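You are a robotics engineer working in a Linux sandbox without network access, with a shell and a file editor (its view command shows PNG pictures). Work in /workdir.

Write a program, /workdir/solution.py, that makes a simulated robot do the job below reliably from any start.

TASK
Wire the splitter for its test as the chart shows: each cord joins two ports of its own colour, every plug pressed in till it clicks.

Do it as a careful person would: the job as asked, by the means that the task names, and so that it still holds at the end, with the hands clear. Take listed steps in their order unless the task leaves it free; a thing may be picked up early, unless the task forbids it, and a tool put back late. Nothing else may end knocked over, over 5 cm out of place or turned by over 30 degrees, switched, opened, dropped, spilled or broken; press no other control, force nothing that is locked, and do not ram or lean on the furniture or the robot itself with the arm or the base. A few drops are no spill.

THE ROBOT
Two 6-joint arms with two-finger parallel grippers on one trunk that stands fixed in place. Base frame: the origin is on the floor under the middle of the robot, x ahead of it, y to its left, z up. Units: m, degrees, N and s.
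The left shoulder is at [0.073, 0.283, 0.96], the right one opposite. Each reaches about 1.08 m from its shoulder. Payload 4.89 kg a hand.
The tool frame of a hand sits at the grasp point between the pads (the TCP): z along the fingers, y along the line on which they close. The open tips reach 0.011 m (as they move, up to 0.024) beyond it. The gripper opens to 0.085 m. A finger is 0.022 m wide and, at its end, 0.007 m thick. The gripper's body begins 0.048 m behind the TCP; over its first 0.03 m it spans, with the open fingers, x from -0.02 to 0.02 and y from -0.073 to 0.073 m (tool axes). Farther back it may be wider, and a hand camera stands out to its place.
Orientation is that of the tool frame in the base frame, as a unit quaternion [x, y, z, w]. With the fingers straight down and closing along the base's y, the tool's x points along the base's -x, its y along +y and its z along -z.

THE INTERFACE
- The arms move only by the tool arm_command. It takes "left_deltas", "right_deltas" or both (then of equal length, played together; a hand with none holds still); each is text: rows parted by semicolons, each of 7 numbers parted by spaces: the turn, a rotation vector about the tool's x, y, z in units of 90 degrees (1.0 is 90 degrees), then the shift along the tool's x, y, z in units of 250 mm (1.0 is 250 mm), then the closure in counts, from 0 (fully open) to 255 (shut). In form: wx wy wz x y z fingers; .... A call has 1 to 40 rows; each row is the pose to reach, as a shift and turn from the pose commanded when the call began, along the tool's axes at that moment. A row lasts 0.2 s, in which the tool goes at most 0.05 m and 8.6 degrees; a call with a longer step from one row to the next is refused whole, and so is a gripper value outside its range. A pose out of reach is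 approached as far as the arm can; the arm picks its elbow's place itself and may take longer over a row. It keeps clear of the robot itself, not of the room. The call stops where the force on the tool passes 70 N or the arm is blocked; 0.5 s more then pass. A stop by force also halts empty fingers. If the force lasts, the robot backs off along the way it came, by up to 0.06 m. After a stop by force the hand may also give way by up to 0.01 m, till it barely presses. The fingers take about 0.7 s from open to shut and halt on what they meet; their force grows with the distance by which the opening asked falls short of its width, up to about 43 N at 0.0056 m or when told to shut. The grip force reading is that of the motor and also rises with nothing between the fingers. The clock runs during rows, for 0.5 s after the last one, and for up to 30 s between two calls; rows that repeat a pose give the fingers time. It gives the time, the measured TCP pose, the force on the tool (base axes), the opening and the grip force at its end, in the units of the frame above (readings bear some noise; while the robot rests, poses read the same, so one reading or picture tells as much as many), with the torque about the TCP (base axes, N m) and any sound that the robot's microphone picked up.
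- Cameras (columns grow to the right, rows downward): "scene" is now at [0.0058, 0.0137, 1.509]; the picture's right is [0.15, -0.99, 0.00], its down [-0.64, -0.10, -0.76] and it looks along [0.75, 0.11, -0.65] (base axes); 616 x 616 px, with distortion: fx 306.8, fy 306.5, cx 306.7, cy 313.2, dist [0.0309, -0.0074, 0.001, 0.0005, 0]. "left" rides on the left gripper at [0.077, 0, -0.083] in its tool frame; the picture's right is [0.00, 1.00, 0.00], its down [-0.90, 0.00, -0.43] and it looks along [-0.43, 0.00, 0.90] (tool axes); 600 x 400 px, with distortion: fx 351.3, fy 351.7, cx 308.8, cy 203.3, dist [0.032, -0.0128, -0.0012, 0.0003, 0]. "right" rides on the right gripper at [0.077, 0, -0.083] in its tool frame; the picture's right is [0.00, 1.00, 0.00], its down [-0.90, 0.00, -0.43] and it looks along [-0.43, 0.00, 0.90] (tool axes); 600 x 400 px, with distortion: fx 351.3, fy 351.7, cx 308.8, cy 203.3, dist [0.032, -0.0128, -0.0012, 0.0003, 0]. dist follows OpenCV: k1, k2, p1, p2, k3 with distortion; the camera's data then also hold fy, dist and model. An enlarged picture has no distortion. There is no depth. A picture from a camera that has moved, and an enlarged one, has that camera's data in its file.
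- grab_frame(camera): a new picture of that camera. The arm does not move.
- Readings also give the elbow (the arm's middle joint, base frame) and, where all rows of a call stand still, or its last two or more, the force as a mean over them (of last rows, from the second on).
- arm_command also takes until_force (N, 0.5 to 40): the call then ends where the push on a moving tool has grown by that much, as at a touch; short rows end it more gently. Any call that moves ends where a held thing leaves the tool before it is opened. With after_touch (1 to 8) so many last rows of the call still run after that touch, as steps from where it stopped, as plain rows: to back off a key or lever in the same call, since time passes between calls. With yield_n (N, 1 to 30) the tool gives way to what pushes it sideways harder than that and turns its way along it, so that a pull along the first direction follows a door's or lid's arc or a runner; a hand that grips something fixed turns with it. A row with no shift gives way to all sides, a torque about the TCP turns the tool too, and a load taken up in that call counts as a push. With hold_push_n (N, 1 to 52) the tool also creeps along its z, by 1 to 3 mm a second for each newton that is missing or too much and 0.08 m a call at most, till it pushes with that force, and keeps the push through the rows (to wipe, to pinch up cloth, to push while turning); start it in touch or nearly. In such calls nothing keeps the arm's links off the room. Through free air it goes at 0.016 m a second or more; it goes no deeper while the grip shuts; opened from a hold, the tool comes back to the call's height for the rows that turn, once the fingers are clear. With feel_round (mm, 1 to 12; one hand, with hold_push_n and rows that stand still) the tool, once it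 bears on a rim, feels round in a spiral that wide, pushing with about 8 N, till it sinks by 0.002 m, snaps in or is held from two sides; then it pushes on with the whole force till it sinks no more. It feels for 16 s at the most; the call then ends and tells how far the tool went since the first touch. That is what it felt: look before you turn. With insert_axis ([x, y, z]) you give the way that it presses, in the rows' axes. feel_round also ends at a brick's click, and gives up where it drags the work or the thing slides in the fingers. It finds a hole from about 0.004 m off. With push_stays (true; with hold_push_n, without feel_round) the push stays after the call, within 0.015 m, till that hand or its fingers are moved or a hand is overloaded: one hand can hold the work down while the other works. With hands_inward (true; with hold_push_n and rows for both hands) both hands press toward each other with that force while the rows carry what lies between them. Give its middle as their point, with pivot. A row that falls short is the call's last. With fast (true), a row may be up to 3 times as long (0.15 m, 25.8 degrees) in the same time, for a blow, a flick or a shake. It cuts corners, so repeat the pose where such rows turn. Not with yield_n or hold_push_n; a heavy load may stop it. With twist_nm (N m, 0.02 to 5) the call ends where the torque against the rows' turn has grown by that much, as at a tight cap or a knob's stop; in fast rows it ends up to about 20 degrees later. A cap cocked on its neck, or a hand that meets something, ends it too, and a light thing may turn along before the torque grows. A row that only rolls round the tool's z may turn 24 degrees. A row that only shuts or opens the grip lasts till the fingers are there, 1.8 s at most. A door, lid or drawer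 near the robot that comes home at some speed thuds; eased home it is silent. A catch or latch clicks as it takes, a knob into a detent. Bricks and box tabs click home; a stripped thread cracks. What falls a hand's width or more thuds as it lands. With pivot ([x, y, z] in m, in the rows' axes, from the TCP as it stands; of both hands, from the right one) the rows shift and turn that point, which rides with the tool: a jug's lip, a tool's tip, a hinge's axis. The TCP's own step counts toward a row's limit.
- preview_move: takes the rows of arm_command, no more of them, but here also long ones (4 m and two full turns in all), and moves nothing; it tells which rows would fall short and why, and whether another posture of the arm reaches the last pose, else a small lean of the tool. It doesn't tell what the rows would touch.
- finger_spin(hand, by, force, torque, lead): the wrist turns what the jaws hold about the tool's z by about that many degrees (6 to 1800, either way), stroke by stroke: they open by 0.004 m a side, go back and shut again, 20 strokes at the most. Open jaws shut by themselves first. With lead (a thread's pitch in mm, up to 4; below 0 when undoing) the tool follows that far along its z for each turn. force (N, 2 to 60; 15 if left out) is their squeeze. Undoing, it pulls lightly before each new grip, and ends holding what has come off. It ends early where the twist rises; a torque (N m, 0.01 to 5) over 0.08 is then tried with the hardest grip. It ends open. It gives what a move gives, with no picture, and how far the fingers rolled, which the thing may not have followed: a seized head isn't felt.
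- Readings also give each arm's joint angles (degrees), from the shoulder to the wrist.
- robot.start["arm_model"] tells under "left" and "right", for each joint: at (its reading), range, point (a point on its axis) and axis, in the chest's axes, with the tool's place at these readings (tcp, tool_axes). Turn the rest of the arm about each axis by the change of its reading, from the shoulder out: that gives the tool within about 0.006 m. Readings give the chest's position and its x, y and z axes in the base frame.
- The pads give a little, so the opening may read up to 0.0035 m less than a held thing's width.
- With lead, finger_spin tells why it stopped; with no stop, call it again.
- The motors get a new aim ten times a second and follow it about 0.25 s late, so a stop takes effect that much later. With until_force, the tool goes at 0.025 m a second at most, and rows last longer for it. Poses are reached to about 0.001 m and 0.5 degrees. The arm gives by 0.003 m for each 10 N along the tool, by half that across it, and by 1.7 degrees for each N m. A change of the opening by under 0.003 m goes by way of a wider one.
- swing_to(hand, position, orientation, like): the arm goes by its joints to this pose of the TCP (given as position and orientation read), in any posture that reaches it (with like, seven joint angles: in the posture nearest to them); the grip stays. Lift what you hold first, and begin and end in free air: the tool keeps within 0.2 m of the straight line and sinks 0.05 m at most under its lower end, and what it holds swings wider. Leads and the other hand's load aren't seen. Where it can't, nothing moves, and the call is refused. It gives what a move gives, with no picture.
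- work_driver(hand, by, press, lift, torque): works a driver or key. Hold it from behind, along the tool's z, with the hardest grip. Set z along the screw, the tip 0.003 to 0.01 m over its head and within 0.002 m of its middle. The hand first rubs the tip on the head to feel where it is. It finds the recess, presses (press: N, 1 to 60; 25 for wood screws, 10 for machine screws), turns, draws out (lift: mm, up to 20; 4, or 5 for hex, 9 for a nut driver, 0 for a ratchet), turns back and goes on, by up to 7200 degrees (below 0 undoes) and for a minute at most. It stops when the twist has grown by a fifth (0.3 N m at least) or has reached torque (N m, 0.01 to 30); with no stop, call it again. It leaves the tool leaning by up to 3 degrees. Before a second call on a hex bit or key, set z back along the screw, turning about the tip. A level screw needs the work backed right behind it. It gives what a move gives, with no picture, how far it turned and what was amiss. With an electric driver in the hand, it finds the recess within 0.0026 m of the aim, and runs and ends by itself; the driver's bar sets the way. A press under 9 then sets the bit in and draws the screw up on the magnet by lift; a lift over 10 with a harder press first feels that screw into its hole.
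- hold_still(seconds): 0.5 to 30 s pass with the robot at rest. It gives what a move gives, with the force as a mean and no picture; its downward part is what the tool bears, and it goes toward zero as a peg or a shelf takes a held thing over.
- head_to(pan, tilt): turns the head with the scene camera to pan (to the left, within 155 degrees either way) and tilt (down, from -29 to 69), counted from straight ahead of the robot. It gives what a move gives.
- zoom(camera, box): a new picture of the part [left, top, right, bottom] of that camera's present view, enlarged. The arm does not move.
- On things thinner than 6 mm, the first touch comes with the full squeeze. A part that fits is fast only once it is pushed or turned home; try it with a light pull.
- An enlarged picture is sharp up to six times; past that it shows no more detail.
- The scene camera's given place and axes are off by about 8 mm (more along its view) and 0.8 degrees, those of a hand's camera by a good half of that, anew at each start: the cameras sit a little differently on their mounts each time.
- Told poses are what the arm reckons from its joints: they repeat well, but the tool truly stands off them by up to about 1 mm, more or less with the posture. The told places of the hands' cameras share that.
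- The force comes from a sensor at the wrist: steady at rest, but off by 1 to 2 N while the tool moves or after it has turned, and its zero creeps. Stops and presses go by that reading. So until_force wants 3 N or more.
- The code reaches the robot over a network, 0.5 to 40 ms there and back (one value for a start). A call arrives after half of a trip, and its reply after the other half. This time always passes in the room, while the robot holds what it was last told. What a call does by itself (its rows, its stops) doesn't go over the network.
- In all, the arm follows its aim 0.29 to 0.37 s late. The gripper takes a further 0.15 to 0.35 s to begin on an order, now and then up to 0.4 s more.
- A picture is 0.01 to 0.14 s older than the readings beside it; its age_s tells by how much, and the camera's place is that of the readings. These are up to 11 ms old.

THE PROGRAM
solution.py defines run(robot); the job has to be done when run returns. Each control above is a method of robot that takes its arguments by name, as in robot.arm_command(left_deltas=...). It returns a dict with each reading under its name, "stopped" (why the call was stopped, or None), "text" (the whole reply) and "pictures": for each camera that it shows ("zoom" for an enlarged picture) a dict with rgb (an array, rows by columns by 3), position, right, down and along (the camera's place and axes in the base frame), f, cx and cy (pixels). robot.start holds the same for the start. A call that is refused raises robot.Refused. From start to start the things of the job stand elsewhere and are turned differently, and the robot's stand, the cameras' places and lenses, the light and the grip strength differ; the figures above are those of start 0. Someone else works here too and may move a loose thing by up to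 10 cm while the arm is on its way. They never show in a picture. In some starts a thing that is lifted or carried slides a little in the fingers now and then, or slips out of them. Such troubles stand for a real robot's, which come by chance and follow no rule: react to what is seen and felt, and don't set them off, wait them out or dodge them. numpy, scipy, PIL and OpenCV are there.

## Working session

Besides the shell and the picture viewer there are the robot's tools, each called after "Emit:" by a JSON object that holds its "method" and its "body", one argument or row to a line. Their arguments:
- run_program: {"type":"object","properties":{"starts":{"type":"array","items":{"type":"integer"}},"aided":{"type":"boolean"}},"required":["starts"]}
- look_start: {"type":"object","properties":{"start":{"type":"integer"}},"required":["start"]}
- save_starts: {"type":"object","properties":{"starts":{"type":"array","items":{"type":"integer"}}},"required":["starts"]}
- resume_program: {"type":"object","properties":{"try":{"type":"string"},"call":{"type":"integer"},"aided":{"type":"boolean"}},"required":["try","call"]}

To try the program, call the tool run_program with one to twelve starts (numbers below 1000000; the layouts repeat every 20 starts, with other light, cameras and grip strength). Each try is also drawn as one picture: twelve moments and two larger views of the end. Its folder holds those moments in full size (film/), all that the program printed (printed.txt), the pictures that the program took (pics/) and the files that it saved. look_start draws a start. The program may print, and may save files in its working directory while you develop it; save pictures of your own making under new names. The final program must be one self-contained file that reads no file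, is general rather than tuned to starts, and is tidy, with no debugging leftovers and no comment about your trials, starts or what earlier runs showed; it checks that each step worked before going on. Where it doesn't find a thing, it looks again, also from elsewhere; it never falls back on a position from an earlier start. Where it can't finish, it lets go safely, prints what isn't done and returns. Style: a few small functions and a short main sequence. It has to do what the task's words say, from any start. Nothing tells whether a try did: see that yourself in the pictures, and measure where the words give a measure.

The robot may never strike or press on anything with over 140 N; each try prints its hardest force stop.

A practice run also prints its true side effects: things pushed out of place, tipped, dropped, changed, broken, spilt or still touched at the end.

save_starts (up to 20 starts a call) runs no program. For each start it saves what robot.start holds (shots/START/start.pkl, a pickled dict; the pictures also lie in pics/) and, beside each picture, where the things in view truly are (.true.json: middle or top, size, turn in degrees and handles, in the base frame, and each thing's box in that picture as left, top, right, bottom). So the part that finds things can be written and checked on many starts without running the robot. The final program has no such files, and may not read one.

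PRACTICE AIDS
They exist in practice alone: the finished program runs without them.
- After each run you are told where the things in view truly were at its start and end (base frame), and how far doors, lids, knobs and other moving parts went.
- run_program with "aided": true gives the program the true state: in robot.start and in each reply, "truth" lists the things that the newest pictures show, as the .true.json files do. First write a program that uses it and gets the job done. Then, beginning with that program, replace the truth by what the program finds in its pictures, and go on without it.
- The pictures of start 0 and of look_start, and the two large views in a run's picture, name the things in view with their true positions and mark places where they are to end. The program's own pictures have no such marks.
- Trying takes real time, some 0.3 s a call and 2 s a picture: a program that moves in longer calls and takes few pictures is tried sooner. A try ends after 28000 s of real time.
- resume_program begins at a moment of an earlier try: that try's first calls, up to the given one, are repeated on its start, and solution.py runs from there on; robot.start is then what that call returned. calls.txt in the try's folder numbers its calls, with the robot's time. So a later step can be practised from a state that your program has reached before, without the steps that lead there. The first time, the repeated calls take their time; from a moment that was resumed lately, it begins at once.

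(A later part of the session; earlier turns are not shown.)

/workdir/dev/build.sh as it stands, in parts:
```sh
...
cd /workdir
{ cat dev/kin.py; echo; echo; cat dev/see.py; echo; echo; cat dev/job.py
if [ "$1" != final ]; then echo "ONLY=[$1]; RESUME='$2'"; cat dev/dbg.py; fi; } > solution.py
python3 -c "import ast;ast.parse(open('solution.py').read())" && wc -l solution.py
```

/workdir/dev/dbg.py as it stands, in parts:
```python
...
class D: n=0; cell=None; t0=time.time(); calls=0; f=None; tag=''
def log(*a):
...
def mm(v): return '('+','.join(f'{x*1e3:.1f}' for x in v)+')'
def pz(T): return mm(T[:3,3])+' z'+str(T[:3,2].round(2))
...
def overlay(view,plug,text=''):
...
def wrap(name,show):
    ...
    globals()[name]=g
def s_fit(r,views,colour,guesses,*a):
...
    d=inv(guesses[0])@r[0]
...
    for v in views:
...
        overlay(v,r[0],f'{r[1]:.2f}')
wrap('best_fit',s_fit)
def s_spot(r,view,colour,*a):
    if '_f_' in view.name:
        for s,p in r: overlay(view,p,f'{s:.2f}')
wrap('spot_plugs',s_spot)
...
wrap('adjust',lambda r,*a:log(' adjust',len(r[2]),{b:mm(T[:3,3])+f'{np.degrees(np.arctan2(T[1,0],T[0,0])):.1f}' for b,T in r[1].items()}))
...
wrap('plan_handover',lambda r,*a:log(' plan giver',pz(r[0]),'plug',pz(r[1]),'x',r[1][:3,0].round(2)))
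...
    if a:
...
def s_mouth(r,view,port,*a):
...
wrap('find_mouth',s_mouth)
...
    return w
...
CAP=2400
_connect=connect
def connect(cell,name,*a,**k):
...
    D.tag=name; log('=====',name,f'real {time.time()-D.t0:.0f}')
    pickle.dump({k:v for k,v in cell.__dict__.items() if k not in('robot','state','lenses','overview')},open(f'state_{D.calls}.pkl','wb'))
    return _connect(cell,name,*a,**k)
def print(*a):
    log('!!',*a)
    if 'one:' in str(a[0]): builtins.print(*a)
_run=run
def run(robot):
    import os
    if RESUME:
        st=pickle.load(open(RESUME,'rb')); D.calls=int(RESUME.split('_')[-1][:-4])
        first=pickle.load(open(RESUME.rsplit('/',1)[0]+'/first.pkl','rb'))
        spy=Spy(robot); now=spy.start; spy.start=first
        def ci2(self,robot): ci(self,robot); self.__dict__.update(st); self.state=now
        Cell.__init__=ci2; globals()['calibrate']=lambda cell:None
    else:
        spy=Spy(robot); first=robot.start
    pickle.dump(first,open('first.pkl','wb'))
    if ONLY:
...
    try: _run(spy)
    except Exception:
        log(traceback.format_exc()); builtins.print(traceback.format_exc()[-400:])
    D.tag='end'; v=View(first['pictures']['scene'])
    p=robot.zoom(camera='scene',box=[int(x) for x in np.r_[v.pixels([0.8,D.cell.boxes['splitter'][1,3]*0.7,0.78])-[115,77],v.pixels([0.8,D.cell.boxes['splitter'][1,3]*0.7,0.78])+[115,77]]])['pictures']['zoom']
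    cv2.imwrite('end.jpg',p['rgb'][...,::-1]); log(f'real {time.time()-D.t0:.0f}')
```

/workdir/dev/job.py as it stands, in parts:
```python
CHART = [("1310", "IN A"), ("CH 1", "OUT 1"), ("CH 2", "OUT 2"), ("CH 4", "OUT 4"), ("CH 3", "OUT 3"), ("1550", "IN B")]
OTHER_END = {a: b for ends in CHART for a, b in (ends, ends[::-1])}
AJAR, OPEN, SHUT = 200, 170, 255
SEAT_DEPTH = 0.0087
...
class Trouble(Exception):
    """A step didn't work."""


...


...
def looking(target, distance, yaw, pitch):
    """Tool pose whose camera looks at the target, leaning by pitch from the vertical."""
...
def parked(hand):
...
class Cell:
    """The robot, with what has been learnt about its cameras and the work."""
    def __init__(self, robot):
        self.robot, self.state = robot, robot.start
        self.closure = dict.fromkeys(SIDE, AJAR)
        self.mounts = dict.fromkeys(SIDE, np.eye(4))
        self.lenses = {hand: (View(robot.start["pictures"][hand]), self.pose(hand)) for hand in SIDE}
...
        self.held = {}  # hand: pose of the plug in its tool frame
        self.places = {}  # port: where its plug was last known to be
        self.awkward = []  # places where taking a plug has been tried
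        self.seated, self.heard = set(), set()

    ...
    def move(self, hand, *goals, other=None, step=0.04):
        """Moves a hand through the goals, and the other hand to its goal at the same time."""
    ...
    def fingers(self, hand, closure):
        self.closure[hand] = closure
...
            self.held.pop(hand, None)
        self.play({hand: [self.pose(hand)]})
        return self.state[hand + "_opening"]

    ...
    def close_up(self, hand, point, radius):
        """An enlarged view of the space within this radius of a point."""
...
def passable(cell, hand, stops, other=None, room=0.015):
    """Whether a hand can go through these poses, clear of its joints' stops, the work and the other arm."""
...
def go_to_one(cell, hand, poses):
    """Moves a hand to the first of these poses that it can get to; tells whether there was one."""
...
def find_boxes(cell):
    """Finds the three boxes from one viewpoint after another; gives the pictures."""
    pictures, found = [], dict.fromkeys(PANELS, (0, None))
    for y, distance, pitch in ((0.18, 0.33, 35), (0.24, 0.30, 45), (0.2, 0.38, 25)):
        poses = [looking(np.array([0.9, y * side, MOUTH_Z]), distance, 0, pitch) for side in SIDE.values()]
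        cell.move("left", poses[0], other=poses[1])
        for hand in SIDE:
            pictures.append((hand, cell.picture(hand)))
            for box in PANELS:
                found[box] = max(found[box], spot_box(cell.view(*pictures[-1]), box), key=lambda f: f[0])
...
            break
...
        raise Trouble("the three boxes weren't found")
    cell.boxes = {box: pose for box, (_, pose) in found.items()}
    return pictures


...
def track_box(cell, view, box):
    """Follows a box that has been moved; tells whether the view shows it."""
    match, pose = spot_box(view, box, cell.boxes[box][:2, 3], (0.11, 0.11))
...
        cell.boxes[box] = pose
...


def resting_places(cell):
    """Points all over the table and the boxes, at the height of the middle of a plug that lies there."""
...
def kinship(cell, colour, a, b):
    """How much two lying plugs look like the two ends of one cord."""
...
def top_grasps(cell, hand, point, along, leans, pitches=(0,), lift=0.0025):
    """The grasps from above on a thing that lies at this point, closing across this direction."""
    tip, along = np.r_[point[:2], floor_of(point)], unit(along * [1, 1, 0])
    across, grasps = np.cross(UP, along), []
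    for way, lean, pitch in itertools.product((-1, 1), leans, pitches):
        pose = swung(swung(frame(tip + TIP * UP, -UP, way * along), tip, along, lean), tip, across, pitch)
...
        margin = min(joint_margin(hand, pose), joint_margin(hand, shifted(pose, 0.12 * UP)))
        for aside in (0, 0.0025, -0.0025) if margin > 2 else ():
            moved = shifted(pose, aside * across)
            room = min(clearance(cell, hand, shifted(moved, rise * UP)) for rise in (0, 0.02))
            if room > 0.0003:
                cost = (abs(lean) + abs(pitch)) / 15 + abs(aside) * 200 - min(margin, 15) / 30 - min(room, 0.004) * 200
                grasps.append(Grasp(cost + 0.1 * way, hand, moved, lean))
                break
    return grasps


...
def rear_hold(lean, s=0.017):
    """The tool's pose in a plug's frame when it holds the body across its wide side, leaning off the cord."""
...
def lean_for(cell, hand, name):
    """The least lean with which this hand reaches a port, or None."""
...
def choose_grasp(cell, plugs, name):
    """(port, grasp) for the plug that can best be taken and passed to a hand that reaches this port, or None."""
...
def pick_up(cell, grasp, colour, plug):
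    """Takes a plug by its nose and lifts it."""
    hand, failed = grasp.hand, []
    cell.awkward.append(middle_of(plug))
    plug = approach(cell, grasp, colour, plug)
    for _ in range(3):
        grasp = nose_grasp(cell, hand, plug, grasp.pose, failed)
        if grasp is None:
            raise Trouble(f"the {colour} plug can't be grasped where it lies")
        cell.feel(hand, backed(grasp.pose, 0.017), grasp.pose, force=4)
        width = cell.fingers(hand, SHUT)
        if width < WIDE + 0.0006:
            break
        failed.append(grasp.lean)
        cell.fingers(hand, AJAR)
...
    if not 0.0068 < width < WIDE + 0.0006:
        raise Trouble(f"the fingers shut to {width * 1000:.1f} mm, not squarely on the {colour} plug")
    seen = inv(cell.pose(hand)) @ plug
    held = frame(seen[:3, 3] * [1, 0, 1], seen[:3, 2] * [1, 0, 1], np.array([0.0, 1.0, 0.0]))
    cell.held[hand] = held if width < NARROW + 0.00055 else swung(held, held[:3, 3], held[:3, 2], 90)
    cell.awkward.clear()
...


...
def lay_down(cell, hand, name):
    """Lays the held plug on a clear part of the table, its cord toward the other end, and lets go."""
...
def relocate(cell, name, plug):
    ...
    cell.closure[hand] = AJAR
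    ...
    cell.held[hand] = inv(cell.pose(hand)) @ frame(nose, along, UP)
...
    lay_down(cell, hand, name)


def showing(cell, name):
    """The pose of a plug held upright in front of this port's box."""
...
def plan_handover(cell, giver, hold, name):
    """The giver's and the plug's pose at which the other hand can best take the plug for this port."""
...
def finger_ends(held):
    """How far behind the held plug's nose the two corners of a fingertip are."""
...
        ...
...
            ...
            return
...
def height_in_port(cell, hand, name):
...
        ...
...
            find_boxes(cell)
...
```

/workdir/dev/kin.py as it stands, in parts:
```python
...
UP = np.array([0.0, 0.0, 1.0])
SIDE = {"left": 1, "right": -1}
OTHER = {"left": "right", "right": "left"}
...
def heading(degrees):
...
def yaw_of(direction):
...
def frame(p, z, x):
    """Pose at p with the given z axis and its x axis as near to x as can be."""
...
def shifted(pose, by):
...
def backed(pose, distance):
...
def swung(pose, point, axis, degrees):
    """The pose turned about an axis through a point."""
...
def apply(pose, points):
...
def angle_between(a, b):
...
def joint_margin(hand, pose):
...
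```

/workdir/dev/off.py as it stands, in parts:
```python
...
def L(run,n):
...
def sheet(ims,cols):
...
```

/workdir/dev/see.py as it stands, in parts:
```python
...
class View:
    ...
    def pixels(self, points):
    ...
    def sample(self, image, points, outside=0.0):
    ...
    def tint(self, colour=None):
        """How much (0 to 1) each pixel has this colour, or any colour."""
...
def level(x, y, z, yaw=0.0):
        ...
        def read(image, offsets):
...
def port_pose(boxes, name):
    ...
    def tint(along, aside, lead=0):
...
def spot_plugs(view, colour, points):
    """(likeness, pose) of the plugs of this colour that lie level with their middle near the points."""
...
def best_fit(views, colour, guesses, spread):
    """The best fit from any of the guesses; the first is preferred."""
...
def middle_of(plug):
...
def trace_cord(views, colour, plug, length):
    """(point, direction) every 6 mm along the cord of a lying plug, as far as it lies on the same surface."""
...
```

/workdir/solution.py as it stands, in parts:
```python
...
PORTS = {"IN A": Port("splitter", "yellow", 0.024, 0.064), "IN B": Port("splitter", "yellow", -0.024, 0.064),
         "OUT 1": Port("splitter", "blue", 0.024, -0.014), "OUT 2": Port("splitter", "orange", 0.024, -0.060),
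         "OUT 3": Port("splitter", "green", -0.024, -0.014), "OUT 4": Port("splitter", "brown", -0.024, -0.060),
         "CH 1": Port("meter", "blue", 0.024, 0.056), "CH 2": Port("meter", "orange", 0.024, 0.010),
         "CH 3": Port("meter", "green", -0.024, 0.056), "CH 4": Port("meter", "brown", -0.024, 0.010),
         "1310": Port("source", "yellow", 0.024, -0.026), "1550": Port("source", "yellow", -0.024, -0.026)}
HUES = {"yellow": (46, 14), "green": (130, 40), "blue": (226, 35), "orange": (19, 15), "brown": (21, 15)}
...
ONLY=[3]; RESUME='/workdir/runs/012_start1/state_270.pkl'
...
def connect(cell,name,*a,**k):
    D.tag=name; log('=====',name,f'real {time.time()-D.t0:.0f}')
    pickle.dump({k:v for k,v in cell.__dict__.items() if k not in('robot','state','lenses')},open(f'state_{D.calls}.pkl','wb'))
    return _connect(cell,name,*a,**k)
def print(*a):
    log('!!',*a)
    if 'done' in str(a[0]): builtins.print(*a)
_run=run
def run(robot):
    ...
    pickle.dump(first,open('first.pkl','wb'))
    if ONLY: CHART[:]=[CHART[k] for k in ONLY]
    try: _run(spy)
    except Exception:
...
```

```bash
    plug, share = best_fit([view], PORTS[name].colour, [cell.plug(hand)], [0.0007, 0.0005, 0.0015, 1, 3, 1])
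    if share > 0.5:
        cell.held[hand] = inv(cell.pose(hand)) @ plug
    mouth = find_mouth(view, port)
    if mouth is not None:
        cell.boxes[PORTS[name].box] = shifted(cell.boxes[PORTS[name].box], mouth - port[:3, 3])
    return mouth is not None


def push_home(cell, hand):
    """Presses the held plug down into the mouth under it; tells whether it clicked."""
    cell.heard.discard("snap")
    cell.play({hand: [cell.pose(hand)] * 3}, hold_push_n=20, feel_round=4, insert_axis=list(-cell.pose(hand)[2, :3]))
    return "snap" in cell.heard


def leave_plug(cell, hand):
    cell.fingers(hand, AJAR)
    cell.move(hand, backed(cell.pose(hand), 0.03), backed(cell.pose(hand), 0.11), step=0.02)


def press_in(cell, hand, name):
    """Brings the held plug over its port and presses it in till it clicks."""
    for _ in range(3):
        box_seen = inspect(cell, hand, name)
        cell.move(hand, over_port(cell, hand, name, 0.09), over_port(cell, hand, name, 0.06), step=0.03)
        cell.feel(hand, over_port(cell, hand, name, 0.022))
        if not aim(cell, hand, name) and not box_seen:
            raise Trouble(f"{name} isn't where it was")
        cell.feel(hand, over_port(cell, hand, name, 0.004))
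        if push_home(cell, hand):
            cell.seated.add(name)
            cell.places[name] = port_pose(cell.boxes, name)[:3, 3]
            leave_plug(cell, hand)
            return
        cell.move(hand, shifted(cell.pose(hand), 0.03 * UP), shifted(cell.pose(hand), 0.09 * UP), step=0.02)
    raise Trouble(f"the {PORTS[name].colour} plug didn't click into {name}")


def height_in_port(cell, hand, name):
    """How far a plug stands above its seat in this port, or None if the port shows no plug."""
    fits = []
    for side in (-SIDE[hand], SIDE[hand]):
        seat = shifted(port_pose(cell.boxes, name), -SEAT_DEPTH * UP)
        target = apply(seat, 0.024 * UP)
        if go_to_one(cell, hand, [looking(target, 0.25, yaw_of(seat[:, 0]) + side * yaw, 55) for yaw in (25, 18)]):
            view = cell.close_up(hand, target, 0.03)
            for rise in (0, 0.004, 0.008):
                plug, share = best_fit([view], PORTS[name].colour, [shifted(seat, rise * UP)], [0.0007, 0.0007, 0.0015, 1, 1, 1])
                height = plug[2, 3] - seat[2, 3]
                fits.append((share + 0.08 * (height < 0.002), height))
            if max(fits)[0] > 0.5 and max(fits)[1] < 0.002:
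                break
            track_box(cell, cell.view(hand), PORTS[name].box)
    return max(fits)[1] if fits and max(fits)[0] > 0.35 else None


def check_seat(cell, name, hand=None):
    """Looks at a plug in its port: presses it home if it stands high, and notes it if it has come out."""
    if hand is None:
        hand = min(SIDE, key=lambda h: (lean_for(cell, h, name) or 99, -SIDE[h] * port_pose(cell.boxes, name)[1, 3]))
        cell.move(OTHER[hand], parked(OTHER[hand]))
    height = height_in_port(cell, hand, name)
    if height is None:
        cell.seated.discard(name)
    elif height > 0.002:
        plug = shifted(port_pose(cell.boxes, name), (height - SEAT_DEPTH) * UP)
        taking = plug @ rear_hold(lean_for(cell, hand, name) or 42, 0.019)
        cell.closure[hand] = AJAR
        cell.move(hand, backed(taking, 0.11), backed(taking, 0.06))
        cell.feel(hand, taking)
        if abs(cell.fingers(hand, SHUT) - WIDE) < 0.001:
            push_home(cell, hand)
        leave_plug(cell, hand)


def connect(cell, name):
    """Seats a plug in this port, or else makes one easier to take."""
    plugs = plugs_for(cell, name)
    choice = choose_grasp(cell, plugs, name)
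    port, grasp = choice or (min(plugs, key=lambda p: abs(plugs[p][1, 3])), None)
    cell.places[name], cell.places[port] = cell.places[port], cell.places.get(name, cell.places[port])
    if grasp is None:
        relocate(cell, name, plugs[port])
        return
    pick_up(cell, grasp, PORTS[name].colour, plugs[port])
    hand_over(cell, grasp.hand, name)
    press_in(cell, OTHER[grasp.hand], name)
    check_seat(cell, name, OTHER[grasp.hand])


def withdraw(cell, hand):
    """Opens a hand and takes it back and up, out of the work."""
    if cell.closure[hand] == SHUT:
        cell.fingers(hand, AJAR)
    back = backed(cell.pose(hand), 0.06)
    stops = [back, shifted(back, max(0.96 - back[2, 3], 0) * UP)]
    cell.move(hand, *(pose for pose in stops if joint_margin(hand, pose) > 0), parked(hand), step=0.03)


def let_go(cell, name):
    """Lays down whatever is held and parks both hands."""
    for hand in sorted(SIDE, key=lambda h: (h in cell.held, -cell.pose(h)[0, 3])):
        try:
            if hand in cell.held:
                cell.places[name] = cell.plug(hand)[:3, 3]
                if cell.state[hand + "_opening"] > 0.001:
                    cell.move(hand, shifted(cell.pose(hand), max(0.93 - cell.pose(hand)[2, 3], 0.001) * UP), step=0.02)
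                    lay_down(cell, hand, name)
        except Trouble as trouble:
            print(f"{name}: {trouble}")
        try:
            withdraw(cell, hand)
        except Trouble as trouble:
            print(f"{name}: {trouble}")


def attempt(cell, step, name):
    """Runs a step for a port; after a trouble, puts things down and finds the boxes anew."""
    try:
        step(cell, name)
    except Trouble as trouble:
        print(f"{name}: {trouble}")
        let_go(cell, name)
        if "isn't where it was" in str(trouble) and "plug" not in str(trouble):
            find_boxes(cell)


def check_seats(cell):
    cell.heard.discard("pop")
    for name in sorted(cell.seated, key=lambda n: port_pose(cell.boxes, n)[1, 3]):
        attempt(cell, check_seat, name)


def wire(cell):
    """Goes through the chart once and seats what is missing."""
    for name in itertools.chain(*CHART):
        for _ in range(7):
            if name not in cell.seated:
                attempt(cell, connect, name)
            if "pop" in cell.heard:
                check_seats(cell)
    check_seats(cell)


def run(robot):
    cell = Cell(robot)
    try:
        calibrate(cell)
        for _ in range(3):
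            if len(cell.seated) < len(PORTS):
                wire(cell)
    except Trouble as trouble:
        print(trouble)
    let_go(cell, "end")
    missing = [name for name in PORTS if name not in cell.seated]
    print(f"Not done: no plug is seated in {', '.join(missing)}." if missing else "Done: all twelve plugs are seated.")
E
python3 /tmp/t3.py | cut -c1-150 | head -14
```

```text
0 2 l spl 0.93 (3.7,1.5) 0.2 | met 0.64 (3.1,-0.4) -0.4 | sou 0.93 (4.9,3.7) -0.5 2.8s
0 3 r spl 0.29 (8.2,-137.5) -3.3 | met 1.00 (4.3,-3.3) 0.6 | sou 0.23 (-79.9,-349.3) -18.7 2.7s
0 160 l spl 0.58 (-0.3,-2.5) -0.6 | met 0.59 (1.2,-2.5) 0.1 | sou 0.54 (-20.2,-93.1) -13.5 2.5s
0 161 r spl 0.36 (2.7,-6.5) -1.8 | met 0.31 (-1.9,-0.8) 4.1 | sou 0.15 (-167.8,-382.7) -3.2 1.9s
0 164 l spl 0.53 (-0.3,-1.5) 0.2 | met 0.65 (1.2,-2.5) 0.1 | sou 0.43 (-26.2,-92.6) -15.7 2.1s
0 165 r spl 0.39 (1.7,-6.5) -0.1 | met 0.34 (-1.0,0.3) 3.6 | sou 0.18 (-81.1,-341.8) -17.2 2.1s
1 2 l spl 1.00 (-4.9,-1.3) 0.0 | met 0.44 (-0.6,146.4) 3.1 | sou 0.97 (-4.5,-2.0) -0.3 1.9s
1 3 r spl 0.56 (7.0,-3.4) -0.5 | met 0.93 (7.6,-2.1) 0.6 | sou 0.22 (-23.6,-398.6) -2.8 1.9s
1 192 l spl 0.34 (-13.4,-10.8) 10.5 | met 0.35 (-0.4,-0.1) -0.9 | sou 0.60 (-0.4,-1.2) -0.5 2.2s
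1 193 r spl 0.70 (-12.3,-8.9) 10.3 | met 0.28 (0.6,0.9) 0.1 | sou 0.33 (-45.4,-102.7) 10.7 2.5s
1 196 l spl 0.33 (-13.3,-9.8) 10.5 | met 0.36 (-0.4,0.9) -1.4 | sou 0.39 (-0.4,-0.2) -10.3 2.4s
1 197 r spl 0.78 (-12.2,-7.9) 10.5 | met 0.20 (-3.6,133.9) 9.1 | sou 0.33 (-45.3,-101.7) 10.7 2.5s
2 2 l spl 0.85 (3.2,-6.6) -0.2 | met 0.35 (-1.6,130.6) -5.9 | sou 0.99 (3.2,-4.8) 0.0 2.4s
2 3 r spl 0.59 (3.2,-3.1) -0.2 | met 1.00 (4.3,-1.6) -0.2 | sou 0.23 (-34.2,-201.4) -8.5 1.9s
```

```bash
cd /workdir && python3 - <<'E'
s=open('dev/job.py').read()
def rep(a,b,n=1):
    global s
    assert s.count(a)>=1,a
    s=s.replace(a,b)
rep('''    """A step didn't work."""
''','''    """A step didn't work."""


class BoxLost(Trouble):
    """A box isn't where it was."""
''')
rep("self.grey, self.boxes, self.overview = {}, {}, []","self.grey, self.boxes, self.chart, self.overview = {}, {}, None, []")
rep("if min(match for match, _ in found.values()) > 0.7:","if min(match for match, _ in found.values()) > 0.75:")
rep("if min(match for match, _ in found.values()) < 0.5:","if min(match for match, _ in found.values()) < 0.6:")
rep('''    if match > 0.5 and (norm(pose[:2, 3] - cell.boxes[box][:2, 3]) > 0.003 or angle_between(pose, cell.boxes[box]) > 2):
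        cell.boxes[box] = pose
    return match > 0.5
''','''    moved = norm(pose[:2, 3] - cell.boxes[box][:2, 3]) > 0.004 or angle_between(pose, cell.boxes[box]) > 2.5
    if moved and match > 0.65:
        cell.boxes[box] = pose
    return match > (0.65 if moved else 0.4)
''')
rep("pose = shifted(pose, (lift + np.abs(pose[2, :2]) @ [0.011, 0.015]) * UP)","pose = shifted(pose, max(lift, 0.0005 + np.abs(pose[2, :2]) @ [0.011, 0.015]) * UP)")
rep("backed(grasp.pose, 0.014), grasp.pose","backed(grasp.pose, 0.017), grasp.pose")
rep("cell.move(hand, backed(grasp.pose, 0.016))","cell.move(hand, backed(grasp.pose, 0.02))")
rep("cell.move(hand, shifted(cell.pose(hand), 0.06 * UP), step=0.02)\n    lay_down","cell.move(hand, shifted(cell.pose(hand), 0.09 * UP), step=0.02)\n    lay_down")
rep('''raise Trouble(f"{name} isn't where it was")''','''raise BoxLost(f"the {PORTS[name].box} isn't where it was")''')
rep('''        if "isn't where it was" in str(trouble) and "plug" not in str(trouble):''','''        if isinstance(trouble, BoxLost):''')
a=s.index('def height_in_port'); b=s.index('def check_seat(')
s=s[:a]+'''def height_in_port(cell, hand, name):
    """How far a plug is seen to stand above its seat in this port, or None if the port shows no plug."""
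    colour, fits, tints = PORTS[name].colour, [(0.4, 0.0)], []
    for side in (-SIDE[hand], SIDE[hand]):
        port = port_pose(cell.boxes, name)
        if not go_to_one(cell, hand, [looking(apply(port, 0.015 * UP), 0.25, yaw_of(port[:, 0]) + side * yaw, 55) for yaw in (25, 18)]):
            continue
        if tints:
            track_box(cell, cell.view(hand), PORTS[name].box)
        seat = shifted(port_pose(cell.boxes, name), -SEAT_DEPTH * UP)
        view = cell.close_up(hand, apply(seat, 0.024 * UP), 0.03)
        tints.append(view.sample(view.tint(colour), apply(seat, np.outer(np.linspace(0.015, 0.04, 12), UP))).mean())
        for rise in (0, 0.004, 0.008):
            plug, share = best_fit([view], colour, [shifted(seat, rise * UP)], [0.0007, 0.0007, 0.0015, 1, 1, 1])
            height = plug[2, 3] - seat[2, 3]
            fits.append((share + 0.08 * (height < 0.002), height))
        if max(fits)[0] > 0.5 and max(fits)[1] < 0.002:
            break
    return max(fits)[1] if max(tints, default=1) > 0.5 else None


'''+s[b:]
a=s.index('def withdraw'); b=s.index('def attempt(')
s=s[:a]+'''def withdraw(cell, hand):
    """Opens a hand and takes it back and up, out of the work."""
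    if cell.closure[hand] == SHUT:
        cell.fingers(hand, AJAR)
    back = backed(cell.pose(hand), 0.06 if cell.pose(hand)[2, 3] < 0.96 else 0.001)
    stops = [back, shifted(back, max(0.96 - back[2, 3], 0) * UP)]
    cell.move(hand, *(pose for pose in stops if joint_margin(hand, pose) > 0), parked(hand), step=0.03)


def put_back(cell, hand, name):
    """Lays down the plug that a hand may still hold."""
    if hand in cell.held:
        cell.places[name] = cell.plug(hand)[:3, 3]
        if cell.fingers(hand, SHUT) > 0.001:
            cell.move(hand, shifted(cell.pose(hand), max(0.93 - cell.pose(hand)[2, 3], 0.001) * UP), step=0.02)
            lay_down(cell, hand, name)


def let_go(cell, name):
    """Lays down whatever is held and parks both hands."""
    for hand in sorted(SIDE, key=lambda h: (h in cell.held, -cell.pose(h)[0, 3])):
        for step in (lambda: put_back(cell, hand, name), lambda: put_back(cell, hand, name), lambda: withdraw(cell, hand)):
            try:
                step()
            except Trouble as trouble:
                print(f"{name}: {trouble}")


'''+s[b:]
rep('''        self.closure[hand] = closure
        self.held.pop(hand, None)
''','''        self.closure[hand] = closure
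        if closure != SHUT:
            self.held.pop(hand, None)
''')
open('dev/job.py','w').write(s)

s=open('dev/dbg.py').read()
a=s.index("def s_fit"); b=s.index("_connect=connect")
s=s[:a]+'''def s_fit(r,views,colour,guesses,*a):
    who=sys._getframe(2).f_code.co_name
    if who=='study_plug' and len(guesses)<3: return
    d=inv(guesses[0])@r[0]
    log('  fit',views[-1].name,f'{r[1]:.2f}',mm(d[:3,3]),Rotation.from_matrix(d[:3,:3]).as_rotvec(degrees=True).round(0),pz(r[0]),f'roll{np.degrees(np.arcsin(r[0][2,0])):.0f}' if who=='study_plug' else '')
    for v in views:
        if who!='height_in_port': v.im=None
        overlay(v,r[0],f'{r[1]:.2f}')
wrap('best_fit',s_fit)
def s_spot(r,view,colour,*a):
    if '_f_' in view.name:
        for s,p in r: overlay(view,p,f'{s:.2f}')
wrap('spot_plugs',s_spot)
wrap('find_plugs',lambda r,c,*a:log(' plugs',len(c.overview),[mm(middle_of(p))+f'{yaw_of(p[:3,2]):.0f}' for p in r]))
wrap('plugs_for',lambda r,*a:log(' ours',{k:mm(middle_of(p)) for k,p in r.items()}))
wrap('kinship',lambda r,c,col,a,b:r>1 and log('  kin',f'{r:.1f}',mm(middle_of(a)[:2]),mm(middle_of(b)[:2])))
wrap('adjust',lambda r,*a:log(' adjust',len(r[2]),{b:mm(T[:3,3])+f'{np.degrees(np.arctan2(T[1,0],T[0,0])):.1f}' for b,T in r[1].items()}))
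wrap('choose_grasp',lambda r,*a:log(' grasp',*((r[1].hand,r[1].lean,f'{r[1].cost:.2f}',pz(r[1].pose)) if r else [None])))
wrap('pick_up',lambda r,c,g,*a:log(' picked',c.state[g.hand+'_opening'],pz(c.held[g.hand])))
wrap('plan_handover',lambda r,*a:log(' plan giver',pz(r[0]),'plug',pz(r[1]),'x',r[1][:3,0].round(2)))
wrap('measure_hold',lambda r,c,h,*a:log(' hold',h,c.state[h+'_opening'],'tool in plug',pz(inv(c.held[h])),mm(finger_ends(c.held[h]))))
wrap('height_in_port',lambda r,c,h,n:log(' height',r if r is None else round(r*1e3,1),n))
wrap('lay_down',lambda r,c,h,n:log(' laid',mm(c.places[n])))
wrap('clutter',lambda r,*a:sys._getframe(2).f_code.co_name=='approach' and log('  clutter',f'{r:.3f}'))
def s_box(r,view,box,*a):
    if a:
        d=inv(D.cell.boxes[box])@r[1]; mv=norm(d[:2,3])>.004 or abs(yaw_of(d[:3,0]))>2.5
        log(' *box' if mv or r[0]<.55 else '  box',box,f'{r[0]:.2f}',mm(d[:2,3]),f'{yaw_of(d[:3,0]):.1f}')
wrap('spot_box',s_box)
def s_mouth(r,view,port,*a):
    if '_f_' not in view.name: log('  mouth' if r is not None else ' *nomouth',*([view.name,mm(r-port[:3,3])] if r is not None else []))
wrap('find_mouth',s_mouth)
_fing=Cell.fingers
def fing(self,hand,closure):
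    w=_fing(self,hand,closure)
    if closure==SHUT:
        who=sys._getframe(1).f_code.co_name
        log(f' *w{w*1e3:.1f}' if who=='relocate' or who=='pick_up' and w>.0106 else f'  shut {w*1e3:.1f}')
    return w
Cell.fingers=fing
_rel=relocate
def relocate(cell,*a): log(' *reloc'); return _rel(cell,*a)
CAP=2400
'''+s[b:]
s=s.replace("not in('robot','state','lenses')","not in('robot','state','lenses','overview')")
s=s.replace("    D.tag=name; log('====='","    if time.time()-D.t0>CAP: raise RuntimeError('time cap')\n    D.tag=name; log('====='")
s=s.replace("if 'done' in str(a[0]):","if 'one:' in str(a[0]):")
s=s.replace("    if ONLY: CHART[:]=[CHART[k] for k in ONLY]\n","""    if ONLY:
        CHART[:]=[CHART[k] for k in ONLY]; w=wire
        def wire1(cell):
            w(cell); raise Trouble('only some rows')
        globals()['wire']=wire1
""")
open('dev/dbg.py','w').write(s)
E
cat > /tmp/t4.py <<'E'
exec(open('/workdir/dev/off.py').read())
import json
class C(Cell):
    def __init__(s): pass
    def pose(s,h): return s.P[h]
def mk(run):
    c=C(); ref=L(run,20).c
    c.boxes={b:B@level(0.002,-0.002*(b=='source'),0) for b,B in ref['boxes'].items()}
    c.chart=np.median([p[0,3] for p in c.boxes.values()])+.073; c.seated=set(); c.held={}; c.places={}; c.awkward=[]
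    c.P={h:parked(h) for h in SIDE}; return c
rng=np.random.default_rng(0)
for run in ('012_start0','012_start1','012_start2','012_start3'):
  c=mk(run); print(run,{b:mm(T[:2,3]) for b,T in c.boxes.items()})
  for k in range(6):
    name=list(PORTS)[rng.integers(12)]; wide=k%2
    c.seated={OTHER_END[name]} if k>1 else set()
    rear=heading(rng.uniform(0,360)); p=frame([rng.uniform(.63,.78),rng.uniform(-.15,.15),.745],rear,np.cross(UP,rear))
    c.places={name:middle_of(p),OTHER_END[name]:port_pose(c.boxes,OTHER_END[name])[:3,3] if k>1 else middle_of(p)+[.03,0,0]}
    t=time.time(); ch=choose_grasp(c,{name:p},name); t1=time.time()-t
    if ch is None: print(name,'no grasp',mm(p[:2,3])); continue
    g=ch[1]; held=inv(g.pose)@p
    if wide: held=swung(held,held[:3,3],held[:3,2],90)
    c.held={g.hand:held}; c.P={h:parked(h) for h in SIDE}; c.P[g.hand]=shifted(g.pose,.12*UP); tk=OTHER[g.hand]
    hold=rear_hold(lean_for(c,tk,name)); t=time.time()
    try: gv,pl=plan_handover(c,g.hand,hold,name); out=f'giver z{gv[:3,2].round(1)} taker z{(pl@hold)[:3,2].round(1)} {mm(pl[:3,3])}'
    except Trouble as e: out=str(e)
    t2=time.time()-t
    sh=showing(c,name); c.P={tk:sh@hold,g.hand:parked(g.hand)}
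    opts=[(d,pi,y) for d in (0.22,0.28) for pi in (78,68) for y in (75,60,45) if passable(c,g.hand,[parked(g.hand),looking(apply(sh,.01*UP),d,y*SIDE[tk],pi)],sh@hold)]
    port=port_pose(c.boxes,name); c.seated.add(name)
    chk=[passable(c,tk,[backed(shifted(port,-SEAT_DEPTH*UP)@hold,.11),looking(apply(port,.015*UP),.25,yaw_of(port[:,0])+s*25,55)]) for s in (-SIDE[tk],SIDE[tk])]
    print(' ',name,g.hand,'wide' if wide else 'narrow',out,f'{t1:.1f}s {t2:.1f}s',len(opts),opts[:1],chk)
E
python3 /tmp/t4.py
```

```text
012_start0 {'splitter': '(895.3,135.5)', 'meter': '(895.0,-66.4)', 'source': '(891.7,312.2)'}
  1310 right narrow giver z[-0.2  0.7 -0.7] taker z[ 0.1 -0.7 -0.7] (710.0,83.6,900.0) 0.0s 1.2s 10 [(0.22, 78, 75)] [True, True]
  CH 2 left wide giver z[ 0.5 -0.8 -0.2] taker z[-0.1  0.7 -0.7] (710.0,-21.4,900.0) 0.1s 1.2s 12 [(0.22, 78, 75)] [True, True]
  1550 right narrow giver z[-0.3  0.7 -0.7] taker z[ 0.3 -0.6 -0.7] (710.0,140.0,900.0) 0.0s 1.1s 10 [(0.22, 78, 75)] [True, True]
  CH 3 right wide giver z[-0.4  0.7 -0.6] taker z[ 0.5 -0.8 -0.4] (710.0,56.6,900.0) 0.1s 1.2s 12 [(0.22, 78, 75)] [True, True]
  CH 4 right narrow giver z[-0.4  0.7 -0.6] taker z[-0.3 -0.7 -0.7] (710.0,10.6,900.0) 0.1s 0.7s 12 [(0.22, 78, 75)] [True, True]
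  CH 3 right wide giver z[-0.4  0.7 -0.6] taker z[ 0.5 -0.8 -0.4] (710.0,56.6,900.0) 0.1s 0.7s 12 [(0.22, 78, 75)] [True, True]
012_start1 {'splitter': '(895.8,38.5)', 'meter': '(894.4,-165.9)', 'source': '(906.4,206.2)'}
  IN A left narrow giver z[-0.5 -0.7 -0.5] taker z[ 0.1  0.5 -0.9] (710.0,61.2,900.0) 0.0s 0.8s 12 [(0.22, 78, 75)] [True, True]
  IN B right wide giver z[ 0.4  0.9 -0.1] taker z[ 0.1 -0.7 -0.7] (710.0,128.7,900.0) 0.0s 0.8s 12 [(0.22, 78, 75)] [True, True]
  OUT 3 left narrow giver z[-0.3 -0.7 -0.7] taker z[ 0.3  0.6 -0.7] (710.0,-43.4,900.0) 0.1s 0.8s 12 [(0.22, 78, 75)] [True, True]
  CH 3 right wide giver z[-0.6  0.8 -0.3] taker z[ 0.4 -0.7 -0.7] (710.0,-43.4,900.0) 0.1s 1.0s 12 [(0.22, 78, 75)] [True, True]
  OUT 3 right narrow giver z[-0.5  0.7 -0.5] taker z[ 0.4 -0.3 -0.9] (710.0,-43.4,900.0) 0.0s 1.0s 12 [(0.22, 78, 75)] [True, True]
  OUT 2 right wide giver z[-0.6  0.8 -0.3] taker z[ 0.4 -0.7 -0.7] (710.0,-88.1,900.0) 0.1s 1.1s 12 [(0.22, 78, 75)] [True, True]
012_start2 {'splitter': '(895.8,35.0)', 'meter': '(913.6,-157.8)', 'source': '(903.1,206.3)'}
  CH 3 right narrow giver z[-0.5  0.7 -0.5] taker z[ 0.1 -0.5 -0.9] (710.0,13.9,900.0) 0.1s 1.1s 12 [(0.22, 78, 75)] [True, True]
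  CH 2 left wide giver z[ 0.7 -0.7 -0.2] taker z[-0.3  0.6 -0.7] (710.0,-126.3,900.0) 0.1s 1.3s 12 [(0.22, 78, 75)] [True, True]
  OUT 3 left narrow giver z[-0.2 -0.7 -0.7] taker z[ 0.1  0.7 -0.7] (710.0,-41.9,900.0) 0.1s 1.1s 12 [(0.22, 78, 75)] [True, True]
  CH 4 left wide giver z[-0.4 -0.7 -0.6] taker z[ 0.5  0.8 -0.4] (710.0,-87.8,900.0) 0.1s 1.2s 12 [(0.22, 78, 75)] [True, True]
  1310 right narrow giver z[ 0.7  0.7 -0.2] taker z[-0.2 -0.1 -1. ] (710.0,140.0,900.0) 0.0s 1.2s 12 [(0.22, 78, 75)] [True, True]
  OUT 4 right wide giver z[-0.6  0.8 -0.3] taker z[ 0.4 -0.7 -0.7] (710.0,-87.8,900.0) 0.1s 1.2s 12 [(0.22, 78, 75)] [True, True]
012_start3 {'splitter': '(896.2,35.7)', 'meter': '(904.1,-162.9)', 'source': '(899.9,207.7)'}
  CH 2 left narrow giver z[ 0.9 -0.5 -0.2] taker z[-0.2  0.  -1. ] (710.0,-115.2,900.0) 0.1s 1.2s 11 [(0.22, 78, 75)] [True, True]
  CH 1 left wide giver z[ 0.7 -0.7 -0.2] taker z[-0.3  0.6 -0.7] (710.0,-118.5,900.0) 0.1s 1.2s 11 [(0.22, 78, 75)] [True, True]
  CH 1 left narrow giver z[-0.2 -0.7 -0.7] taker z[ 0.1  0.7 -0.7] (710.0,-45.2,900.0) 0.1s 1.2s 11 [(0.22, 78, 75)] [True, True]
  CH 2 left wide giver z[-0.5 -0.7 -0.5] taker z[ 0.7  0.6 -0.4] (710.0,-90.8,900.0) 0.1s 1.2s 11 [(0.22, 78, 75)] [True, True]
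  OUT 3 left narrow giver z[-0.2 -0.7 -0.7] taker z[ 0.1  0.7 -0.7] (710.0,-40.7,900.0) 0.1s 1.2s 12 [(0.22, 78, 75)] [True, True]
  1550 right wide giver z[-0.5  0.7 -0.5] taker z[ 0.7 -0.6 -0.4] (710.0,140.0,900.0) 0.0s 1.2s 12 [(0.22, 78, 75)] [True, True]
```

```bash
cd /workdir && cat > /tmp/t5.py <<'E'
exec(open('/tmp/t4.py').read().split('rng=')[0])
ims=[]
for run in ('012_start0','012_start1','012_start2','012_start3'):
  c=mk(run); fs=sorted(glob.glob(f'/workdir/runs/{run}/*_1310_f_?.pkl'))[:2]
  vs=[L(run,int(f.split('/')[-1][:3])) for f in fs]; c.overview=vs
  pts=resting_places(c); im=[np.clip(v.raw[...,::-1]*1.3,0,255).astype(np.uint8).copy() for v in vs]
  for col in HUES:
    t=time.time(); S=sorted([s for v in vs for s in spot_plugs(v,col,pts)],key=lambda s:-s[0]); P=[]
    for s,p in S:
        if s>.8 and all(norm(middle_of(p)-middle_of(q))>.012 for q in P): P.append(p)
    t1=time.time()-t
    print(run,col,len(P),[f'{i}{j}:{kinship(c,col,P[i],P[j]):.1f}' for i,j in itertools.combinations(range(len(P)),2)],f'{t1:.1f} {time.time()-t:.1f}')
    for v,m in zip(vs,im):
      for p in P[::2]:
        for q,_ in trace_cord([v],col,p,.45): cv2.circle(m,tuple(int(x) for x in v.pixels(q)),1,(255,255,255),-1)
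  ims+=im
sheet(ims[:4],2)
E
python3 /tmp/t5.py
```

```text
012_start0 yellow 4 ['01:6.5', '02:0.5', '03:0.3', '12:0.9', '13:0.7', '23:6.1'] 1.2 1.3
012_start0 green 2 ['01:6.4'] 0.5 0.5
012_start0 blue 2 ['01:6.4'] 1.2 1.2
012_start0 orange 2 ['01:6.5'] 1.9 1.9
012_start0 brown 2 ['01:2.5'] 1.9 1.9
012_start1 yellow 4 ['01:6.5', '02:1.2', '03:0.6', '12:2.0', '13:1.3', '23:6.5'] 1.3 1.4
012_start1 green 2 ['01:6.5'] 0.4 0.4
012_start1 blue 3 ['01:6.5', '02:-1.4', '12:-1.5'] 0.9 1.0
012_start1 orange 2 ['01:2.6'] 1.5 1.5
012_start1 brown 3 ['01:2.5', '02:-2.3', '12:-2.2'] 1.5 1.6
012_start2 yellow 4 ['01:6.5', '02:0.1', '03:0.1', '12:-0.1', '13:4.1', '23:1.6'] 1.5 1.6
012_start2 green 2 ['01:6.2'] 0.3 0.3
012_start2 blue 2 ['01:6.4'] 0.9 0.9
012_start2 orange 2 ['01:2.5'] 1.8 1.8
012_start2 brown 2 ['01:6.6'] 1.7 1.7
012_start3 yellow 4 ['01:1.3', '02:2.5', '03:0.6', '12:0.8', '13:2.4', '23:0.3'] 2.2 2.2
012_start3 green 2 ['01:6.4'] 0.3 0.3
012_start3 blue 5 ['01:2.5', '02:1.4', '03:-1.5', '04:-1.4', '12:1.9', '13:-1.6', '14:-1.5', '23:-1.5', '24:-1.4', '34:0.6'] 0.7 0.8
012_start3 orange 2 ['01:6.5'] 1.7 1.7
012_start3 brown 2 ['01:6.6'] 1.6 1.6
```

View /tmp/m.png

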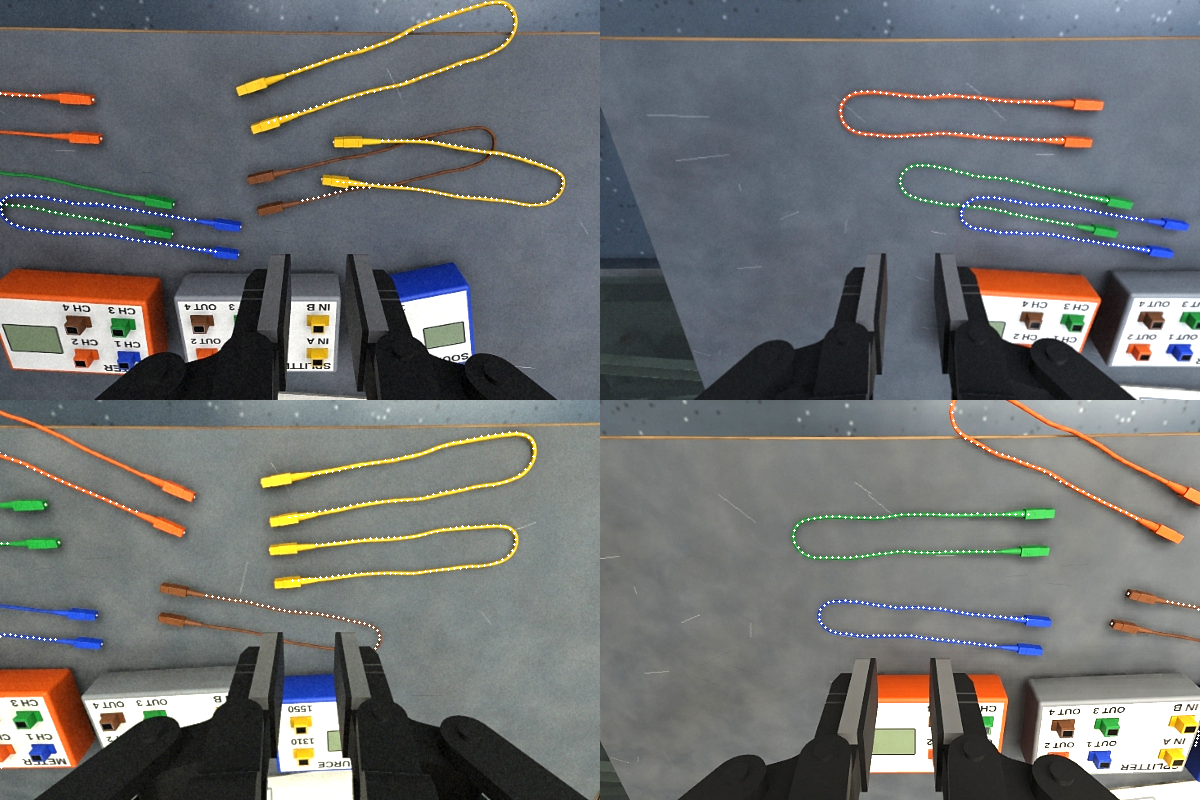

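```bash
cd /workdir && cat > /tmp/t5.py <<'E'
exec(open('/tmp/t4.py').read().split('rng=')[0])
ims=[]
for run in ('012_start1','012_start2','012_start3'):
  c=mk(run); fs=sorted(glob.glob(f'/workdir/runs/{run}/*_1310_f_?.pkl'))[:2]
  vs=[L(run,int(f.split('/')[-1][:3])) for f in fs]; c.overview=vs
  pts=resting_places(c); im=[np.clip(v.raw[...,::-1]*1.3,0,255).astype(np.uint8).copy() for v in vs]
  for col in ('yellow','blue','brown'):
    for v,m in zip(vs,im):
      for s,p in spot_plugs(v,col,pts):
        if s>.6:
          cv2.putText(m,f'{s:.2f}',tuple(int(x) for x in v.pixels(middle_of(p))),0,.45,(255,0,255),1); print(run[-1],col,v.hand[0],f'{s:.2f}',mm(middle_of(p)),end='; ')
          if col=='yellow':
            for q,_ in trace_cord([v],col,p,.45): cv2.circle(m,tuple(int(x) for x in v.pixels(q)),1,(255,255,255),-1)
    print()
  ims+=im
sheet([ims[0],ims[2],ims[4],ims[5]],2)
E
python3 /tmp/t5.py
```

```text
1 yellow l 0.99 (631.6,166.0,745.0); 1 yellow l 0.98 (668.7,171.9,745.0); 1 yellow l 0.98 (697.6,169.0,745.0); 1 yellow l 0.96 (733.6,172.0,745.0); 1 yellow l 0.75 (979.6,187.0,745.0); 1 yellow l 0.73 (875.7,185.4,793.5); 1 yellow l 0.73 (926.4,179.0,793.5); 1 yellow l 0.65 (990.7,183.6,745.0); 1 yellow l 0.64 (937.2,183.1,793.5); 1 yellow l 0.63 (678.5,372.5,745.0); 1 yellow l 0.63 (634.3,371.1,745.0); 1 yellow l 0.62 (887.5,181.0,793.5); 1 yellow r 0.77 (909.9,148.0,745.0); 1 yellow r 0.77 (965.8,150.9,745.0); 1 yellow r 0.76 (865.3,95.1,793.5); 1 yellow r 0.76 (912.1,107.5,793.5); 1 yellow r 0.72 (972.3,146.1,745.0); 1 yellow r 0.72 (915.5,142.8,745.0); 1 yellow r 0.67 (874.5,105.4,793.5); 1 yellow r 0.63 (916.8,98.1,793.5); 
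1 blue l 1.00 (804.1,-61.0,745.0); 1 blue l 1.00 (768.1,-56.5,745.0); 1 blue l 0.79 (965.8,-159.9,745.0); 1 blue l 0.75 (915.1,-104.0,793.5); 1 blue l 0.68 (969.3,-152.1,745.0); 1 blue r 0.99 (769.6,-55.0,745.0); 1 blue r 0.99 (804.1,-59.5,745.0); 1 blue r 0.92 (982.1,183.7,745.0); 1 blue r 0.80 (971.0,65.5,745.0); 1 blue r 0.75 (916.6,20.0,793.5); 
1 brown l 0.99 (742.3,53.4,745.0); 1 brown l 0.98 (776.8,45.9,745.0); 1 brown l 0.82 (969.7,-206.4,745.0); 1 brown l 0.78 (915.5,-51.5,745.0); 1 brown l 0.76 (912.3,-146.1,793.5); 1 brown l 0.73 (869.0,-15.5,793.5); 1 brown r 0.99 (778.3,48.9,745.0); 1 brown r 0.98 (742.3,56.4,745.0); 1 brown r 0.70 (869.0,-18.5,793.5); 1 brown r 0.64 (963.4,2.3,745.0); 1 brown r 0.63 (592.6,-137.5,745.0); 1 brown r 0.61 (976.5,-160.1,745.0); 
2 yellow l 0.98 (651.0,147.5,745.0); 2 yellow l 0.98 (697.3,14.4,745.0); 2 yellow l 0.96 (662.8,23.4,745.0); 2 yellow l 0.81 (693.2,167.3,745.0); 2 yellow l 0.74 (980.7,189.9,745.0); 2 yellow l 0.73 (681.0,167.0,745.0); 2 yellow l 0.69 (926.4,180.5,793.5); 2 yellow l 0.69 (876.8,183.8,793.5); 2 yellow l 0.63 (937.2,186.1,793.5); 2 yellow l 0.61 (889.2,179.9,793.5); 2 yellow l 0.61 (992.5,187.0,745.0); 2 yellow l 0.61 (708.8,224.2,745.0); 2 yellow l 0.60 (742.2,213.6,745.0); 2 yellow r 1.00 (661.3,24.9,745.0); 2 yellow r 1.00 (695.8,14.4,745.0); 2 yellow r 0.76 (912.9,148.0,745.0); 2 yellow r 0.75 (969.9,149.5,745.0); 2 yellow r 0.73 (872.9,99.2,793.5); 2 yellow r 0.73 (915.5,103.0,793.5); 2 yellow r 0.72 (975.3,143.1,745.0); 2 yellow r 0.70 (920.0,142.8,745.0); 2 yellow r 0.64 (919.8,95.1,793.5); 2 yellow r 0.63 (864.0,98.5,793.5); 
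2 blue l 0.98 (814.2,-119.4,745.0); 2 blue l 0.90 (778.2,-116.4,745.0); 2 blue l 0.77 (985.3,-149.4,745.0); 2 blue l 0.74 (928.2,-93.6,793.5); 2 blue l 0.67 (988.8,-143.1,745.0); 2 blue r 0.99 (778.2,-116.4,745.0); 2 blue r 0.99 (812.7,-120.9,745.0); 2 blue r 0.79 (971.0,51.5,745.0); 2 blue r 0.75 (914.7,15.6,793.5); 2 blue r 0.74 (985.1,185.8,745.0); 2 blue r 0.64 (970.0,183.0,745.0); 
2 brown l 0.95 (806.7,111.9,745.0); 2 brown l 0.95 (769.6,109.0,745.0); 2 brown l 0.76 (937.4,-142.7,793.5); 2 brown l 0.76 (995.0,-199.8,745.0); 2 brown l 0.76 (914.0,-54.5,745.0); 2 brown l 0.72 (990.7,-99.9,745.0); 2 brown l 0.68 (867.5,-17.0,793.5); 2 brown l 0.67 (985.5,-199.0,745.0); 2 brown l 0.64 (986.6,-110.3,745.0); 2 brown l 0.64 (756.1,-107.0,745.0); 2 brown l 0.63 (962.3,-60.0,745.0); 2 brown l 0.63 (927.0,-147.5,793.5); 2 brown l 0.61 (796.2,-123.6,745.0); 2 brown r 0.90 (804.1,112.0,745.0); 2 brown r 0.84 (768.1,109.0,745.0); 2 brown r 0.74 (915.5,-20.0,793.5); 2 brown r 0.73 (971.0,-2.5,745.0); 2 brown r 0.67 (865.6,-20.0,793.5); 2 brown r 0.63 (903.0,-65.6,745.0); 
3 yellow l 0.97 (667.5,18.5,745.0); 3 yellow l 0.96 (699.0,36.5,745.0); 3 yellow l 0.89 (741.9,1.0,745.0); 3 yellow l 0.87 (776.4,-3.5,745.0); 3 yellow l 0.71 (977.5,176.0,745.0); 3 yellow l 0.71 (913.2,176.1,793.5); 3 yellow l 0.71 (968.7,176.1,745.0); 3 yellow l 0.69 (868.3,195.9,793.5); 3 yellow l 0.68 (867.1,106.0,793.5); 3 yellow l 0.65 (925.0,179.0,793.5); 3 yellow l 0.64 (596.9,217.3,745.0); 3 yellow l 0.64 (878.2,99.6,793.5); 3 yellow l 0.63 (963.3,84.9,745.0); 3 yellow l 0.62 (778.9,50.2,745.0); 3 yellow l 0.62 (982.2,184.4,745.0); 3 yellow l 0.62 (877.3,187.2,793.5); 3 yellow l 0.61 (721.7,195.7,745.0); 3 yellow l 0.61 (780.1,31.0,745.0); 3 yellow r 0.99 (688.5,41.0,745.0); 3 yellow r 0.98 (732.9,5.5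,745.0); 3 yellow r 0.98 (658.5,21.5,745.0); 3 yellow r 0.95 (767.4,-2.0,745.0); 3 yellow r 0.74 (860.1,96.7,793.5); 3 yellow r 0.73 (906.6,96.7,793.5); 3 yellow r 0.73 (899.4,145.0,745.0); 3 yellow r 0.72 (957.2,141.0,745.0); 3 yellow r 0.70 (749.1,92.3,745.0); 3 yellow r 0.67 (951.4,143.3,745.0); 3 yellow r 0.65 (908.1,146.2,745.0); 
3 blue l 0.99 (806.4,-91.0,745.0); 3 blue l 0.99 (770.4,-95.5,745.0); 3 blue l 0.79 (975.9,-8.5,745.0); 3 blue l 0.74 (944.1,-114.7,793.5); 3 blue l 0.73 (917.3,27.8,793.5); 3 blue l 0.72 (999.5,-159.5,745.0); 3 blue r 0.99 (761.4,-91.0,745.0); 3 blue r 0.98 (795.9,-85.0,745.0); 3 blue r 0.96 (952.2,177.3,745.0); 3 blue r 0.83 (892.0,119.6,793.5); 
3 brown l 0.97 (795.5,127.0,745.0); 3 brown l 0.96 (758.0,128.5,745.0); 3 brown l 0.79 (995.3,-214.5,745.0); 3 brown l 0.79 (937.0,-158.0,793.5); 3 brown l 0.75 (916.6,-54.5,745.0); 3 brown l 0.74 (992.8,-220.2,745.0); 3 brown l 0.72 (918.1,-18.5,793.5); 3 brown l 0.71 (980.0,-56.7,745.0); 3 brown l 0.68 (868.6,-17.0,793.5); 3 brown l 0.68 (971.7,-56.1,745.0); 3 brown l 0.63 (928.7,-25.5,793.5); 3 brown l 0.60 (889.4,-148.7,793.5); 3 brown r 0.72 (967.2,-153.9,745.0); 3 brown r 0.67 (916.3,-150.6,793.5); 3 brown r 0.64 (858.9,-18.5,793.5); 3 brown r 0.64 (926.7,-156.1,793.5); 
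```

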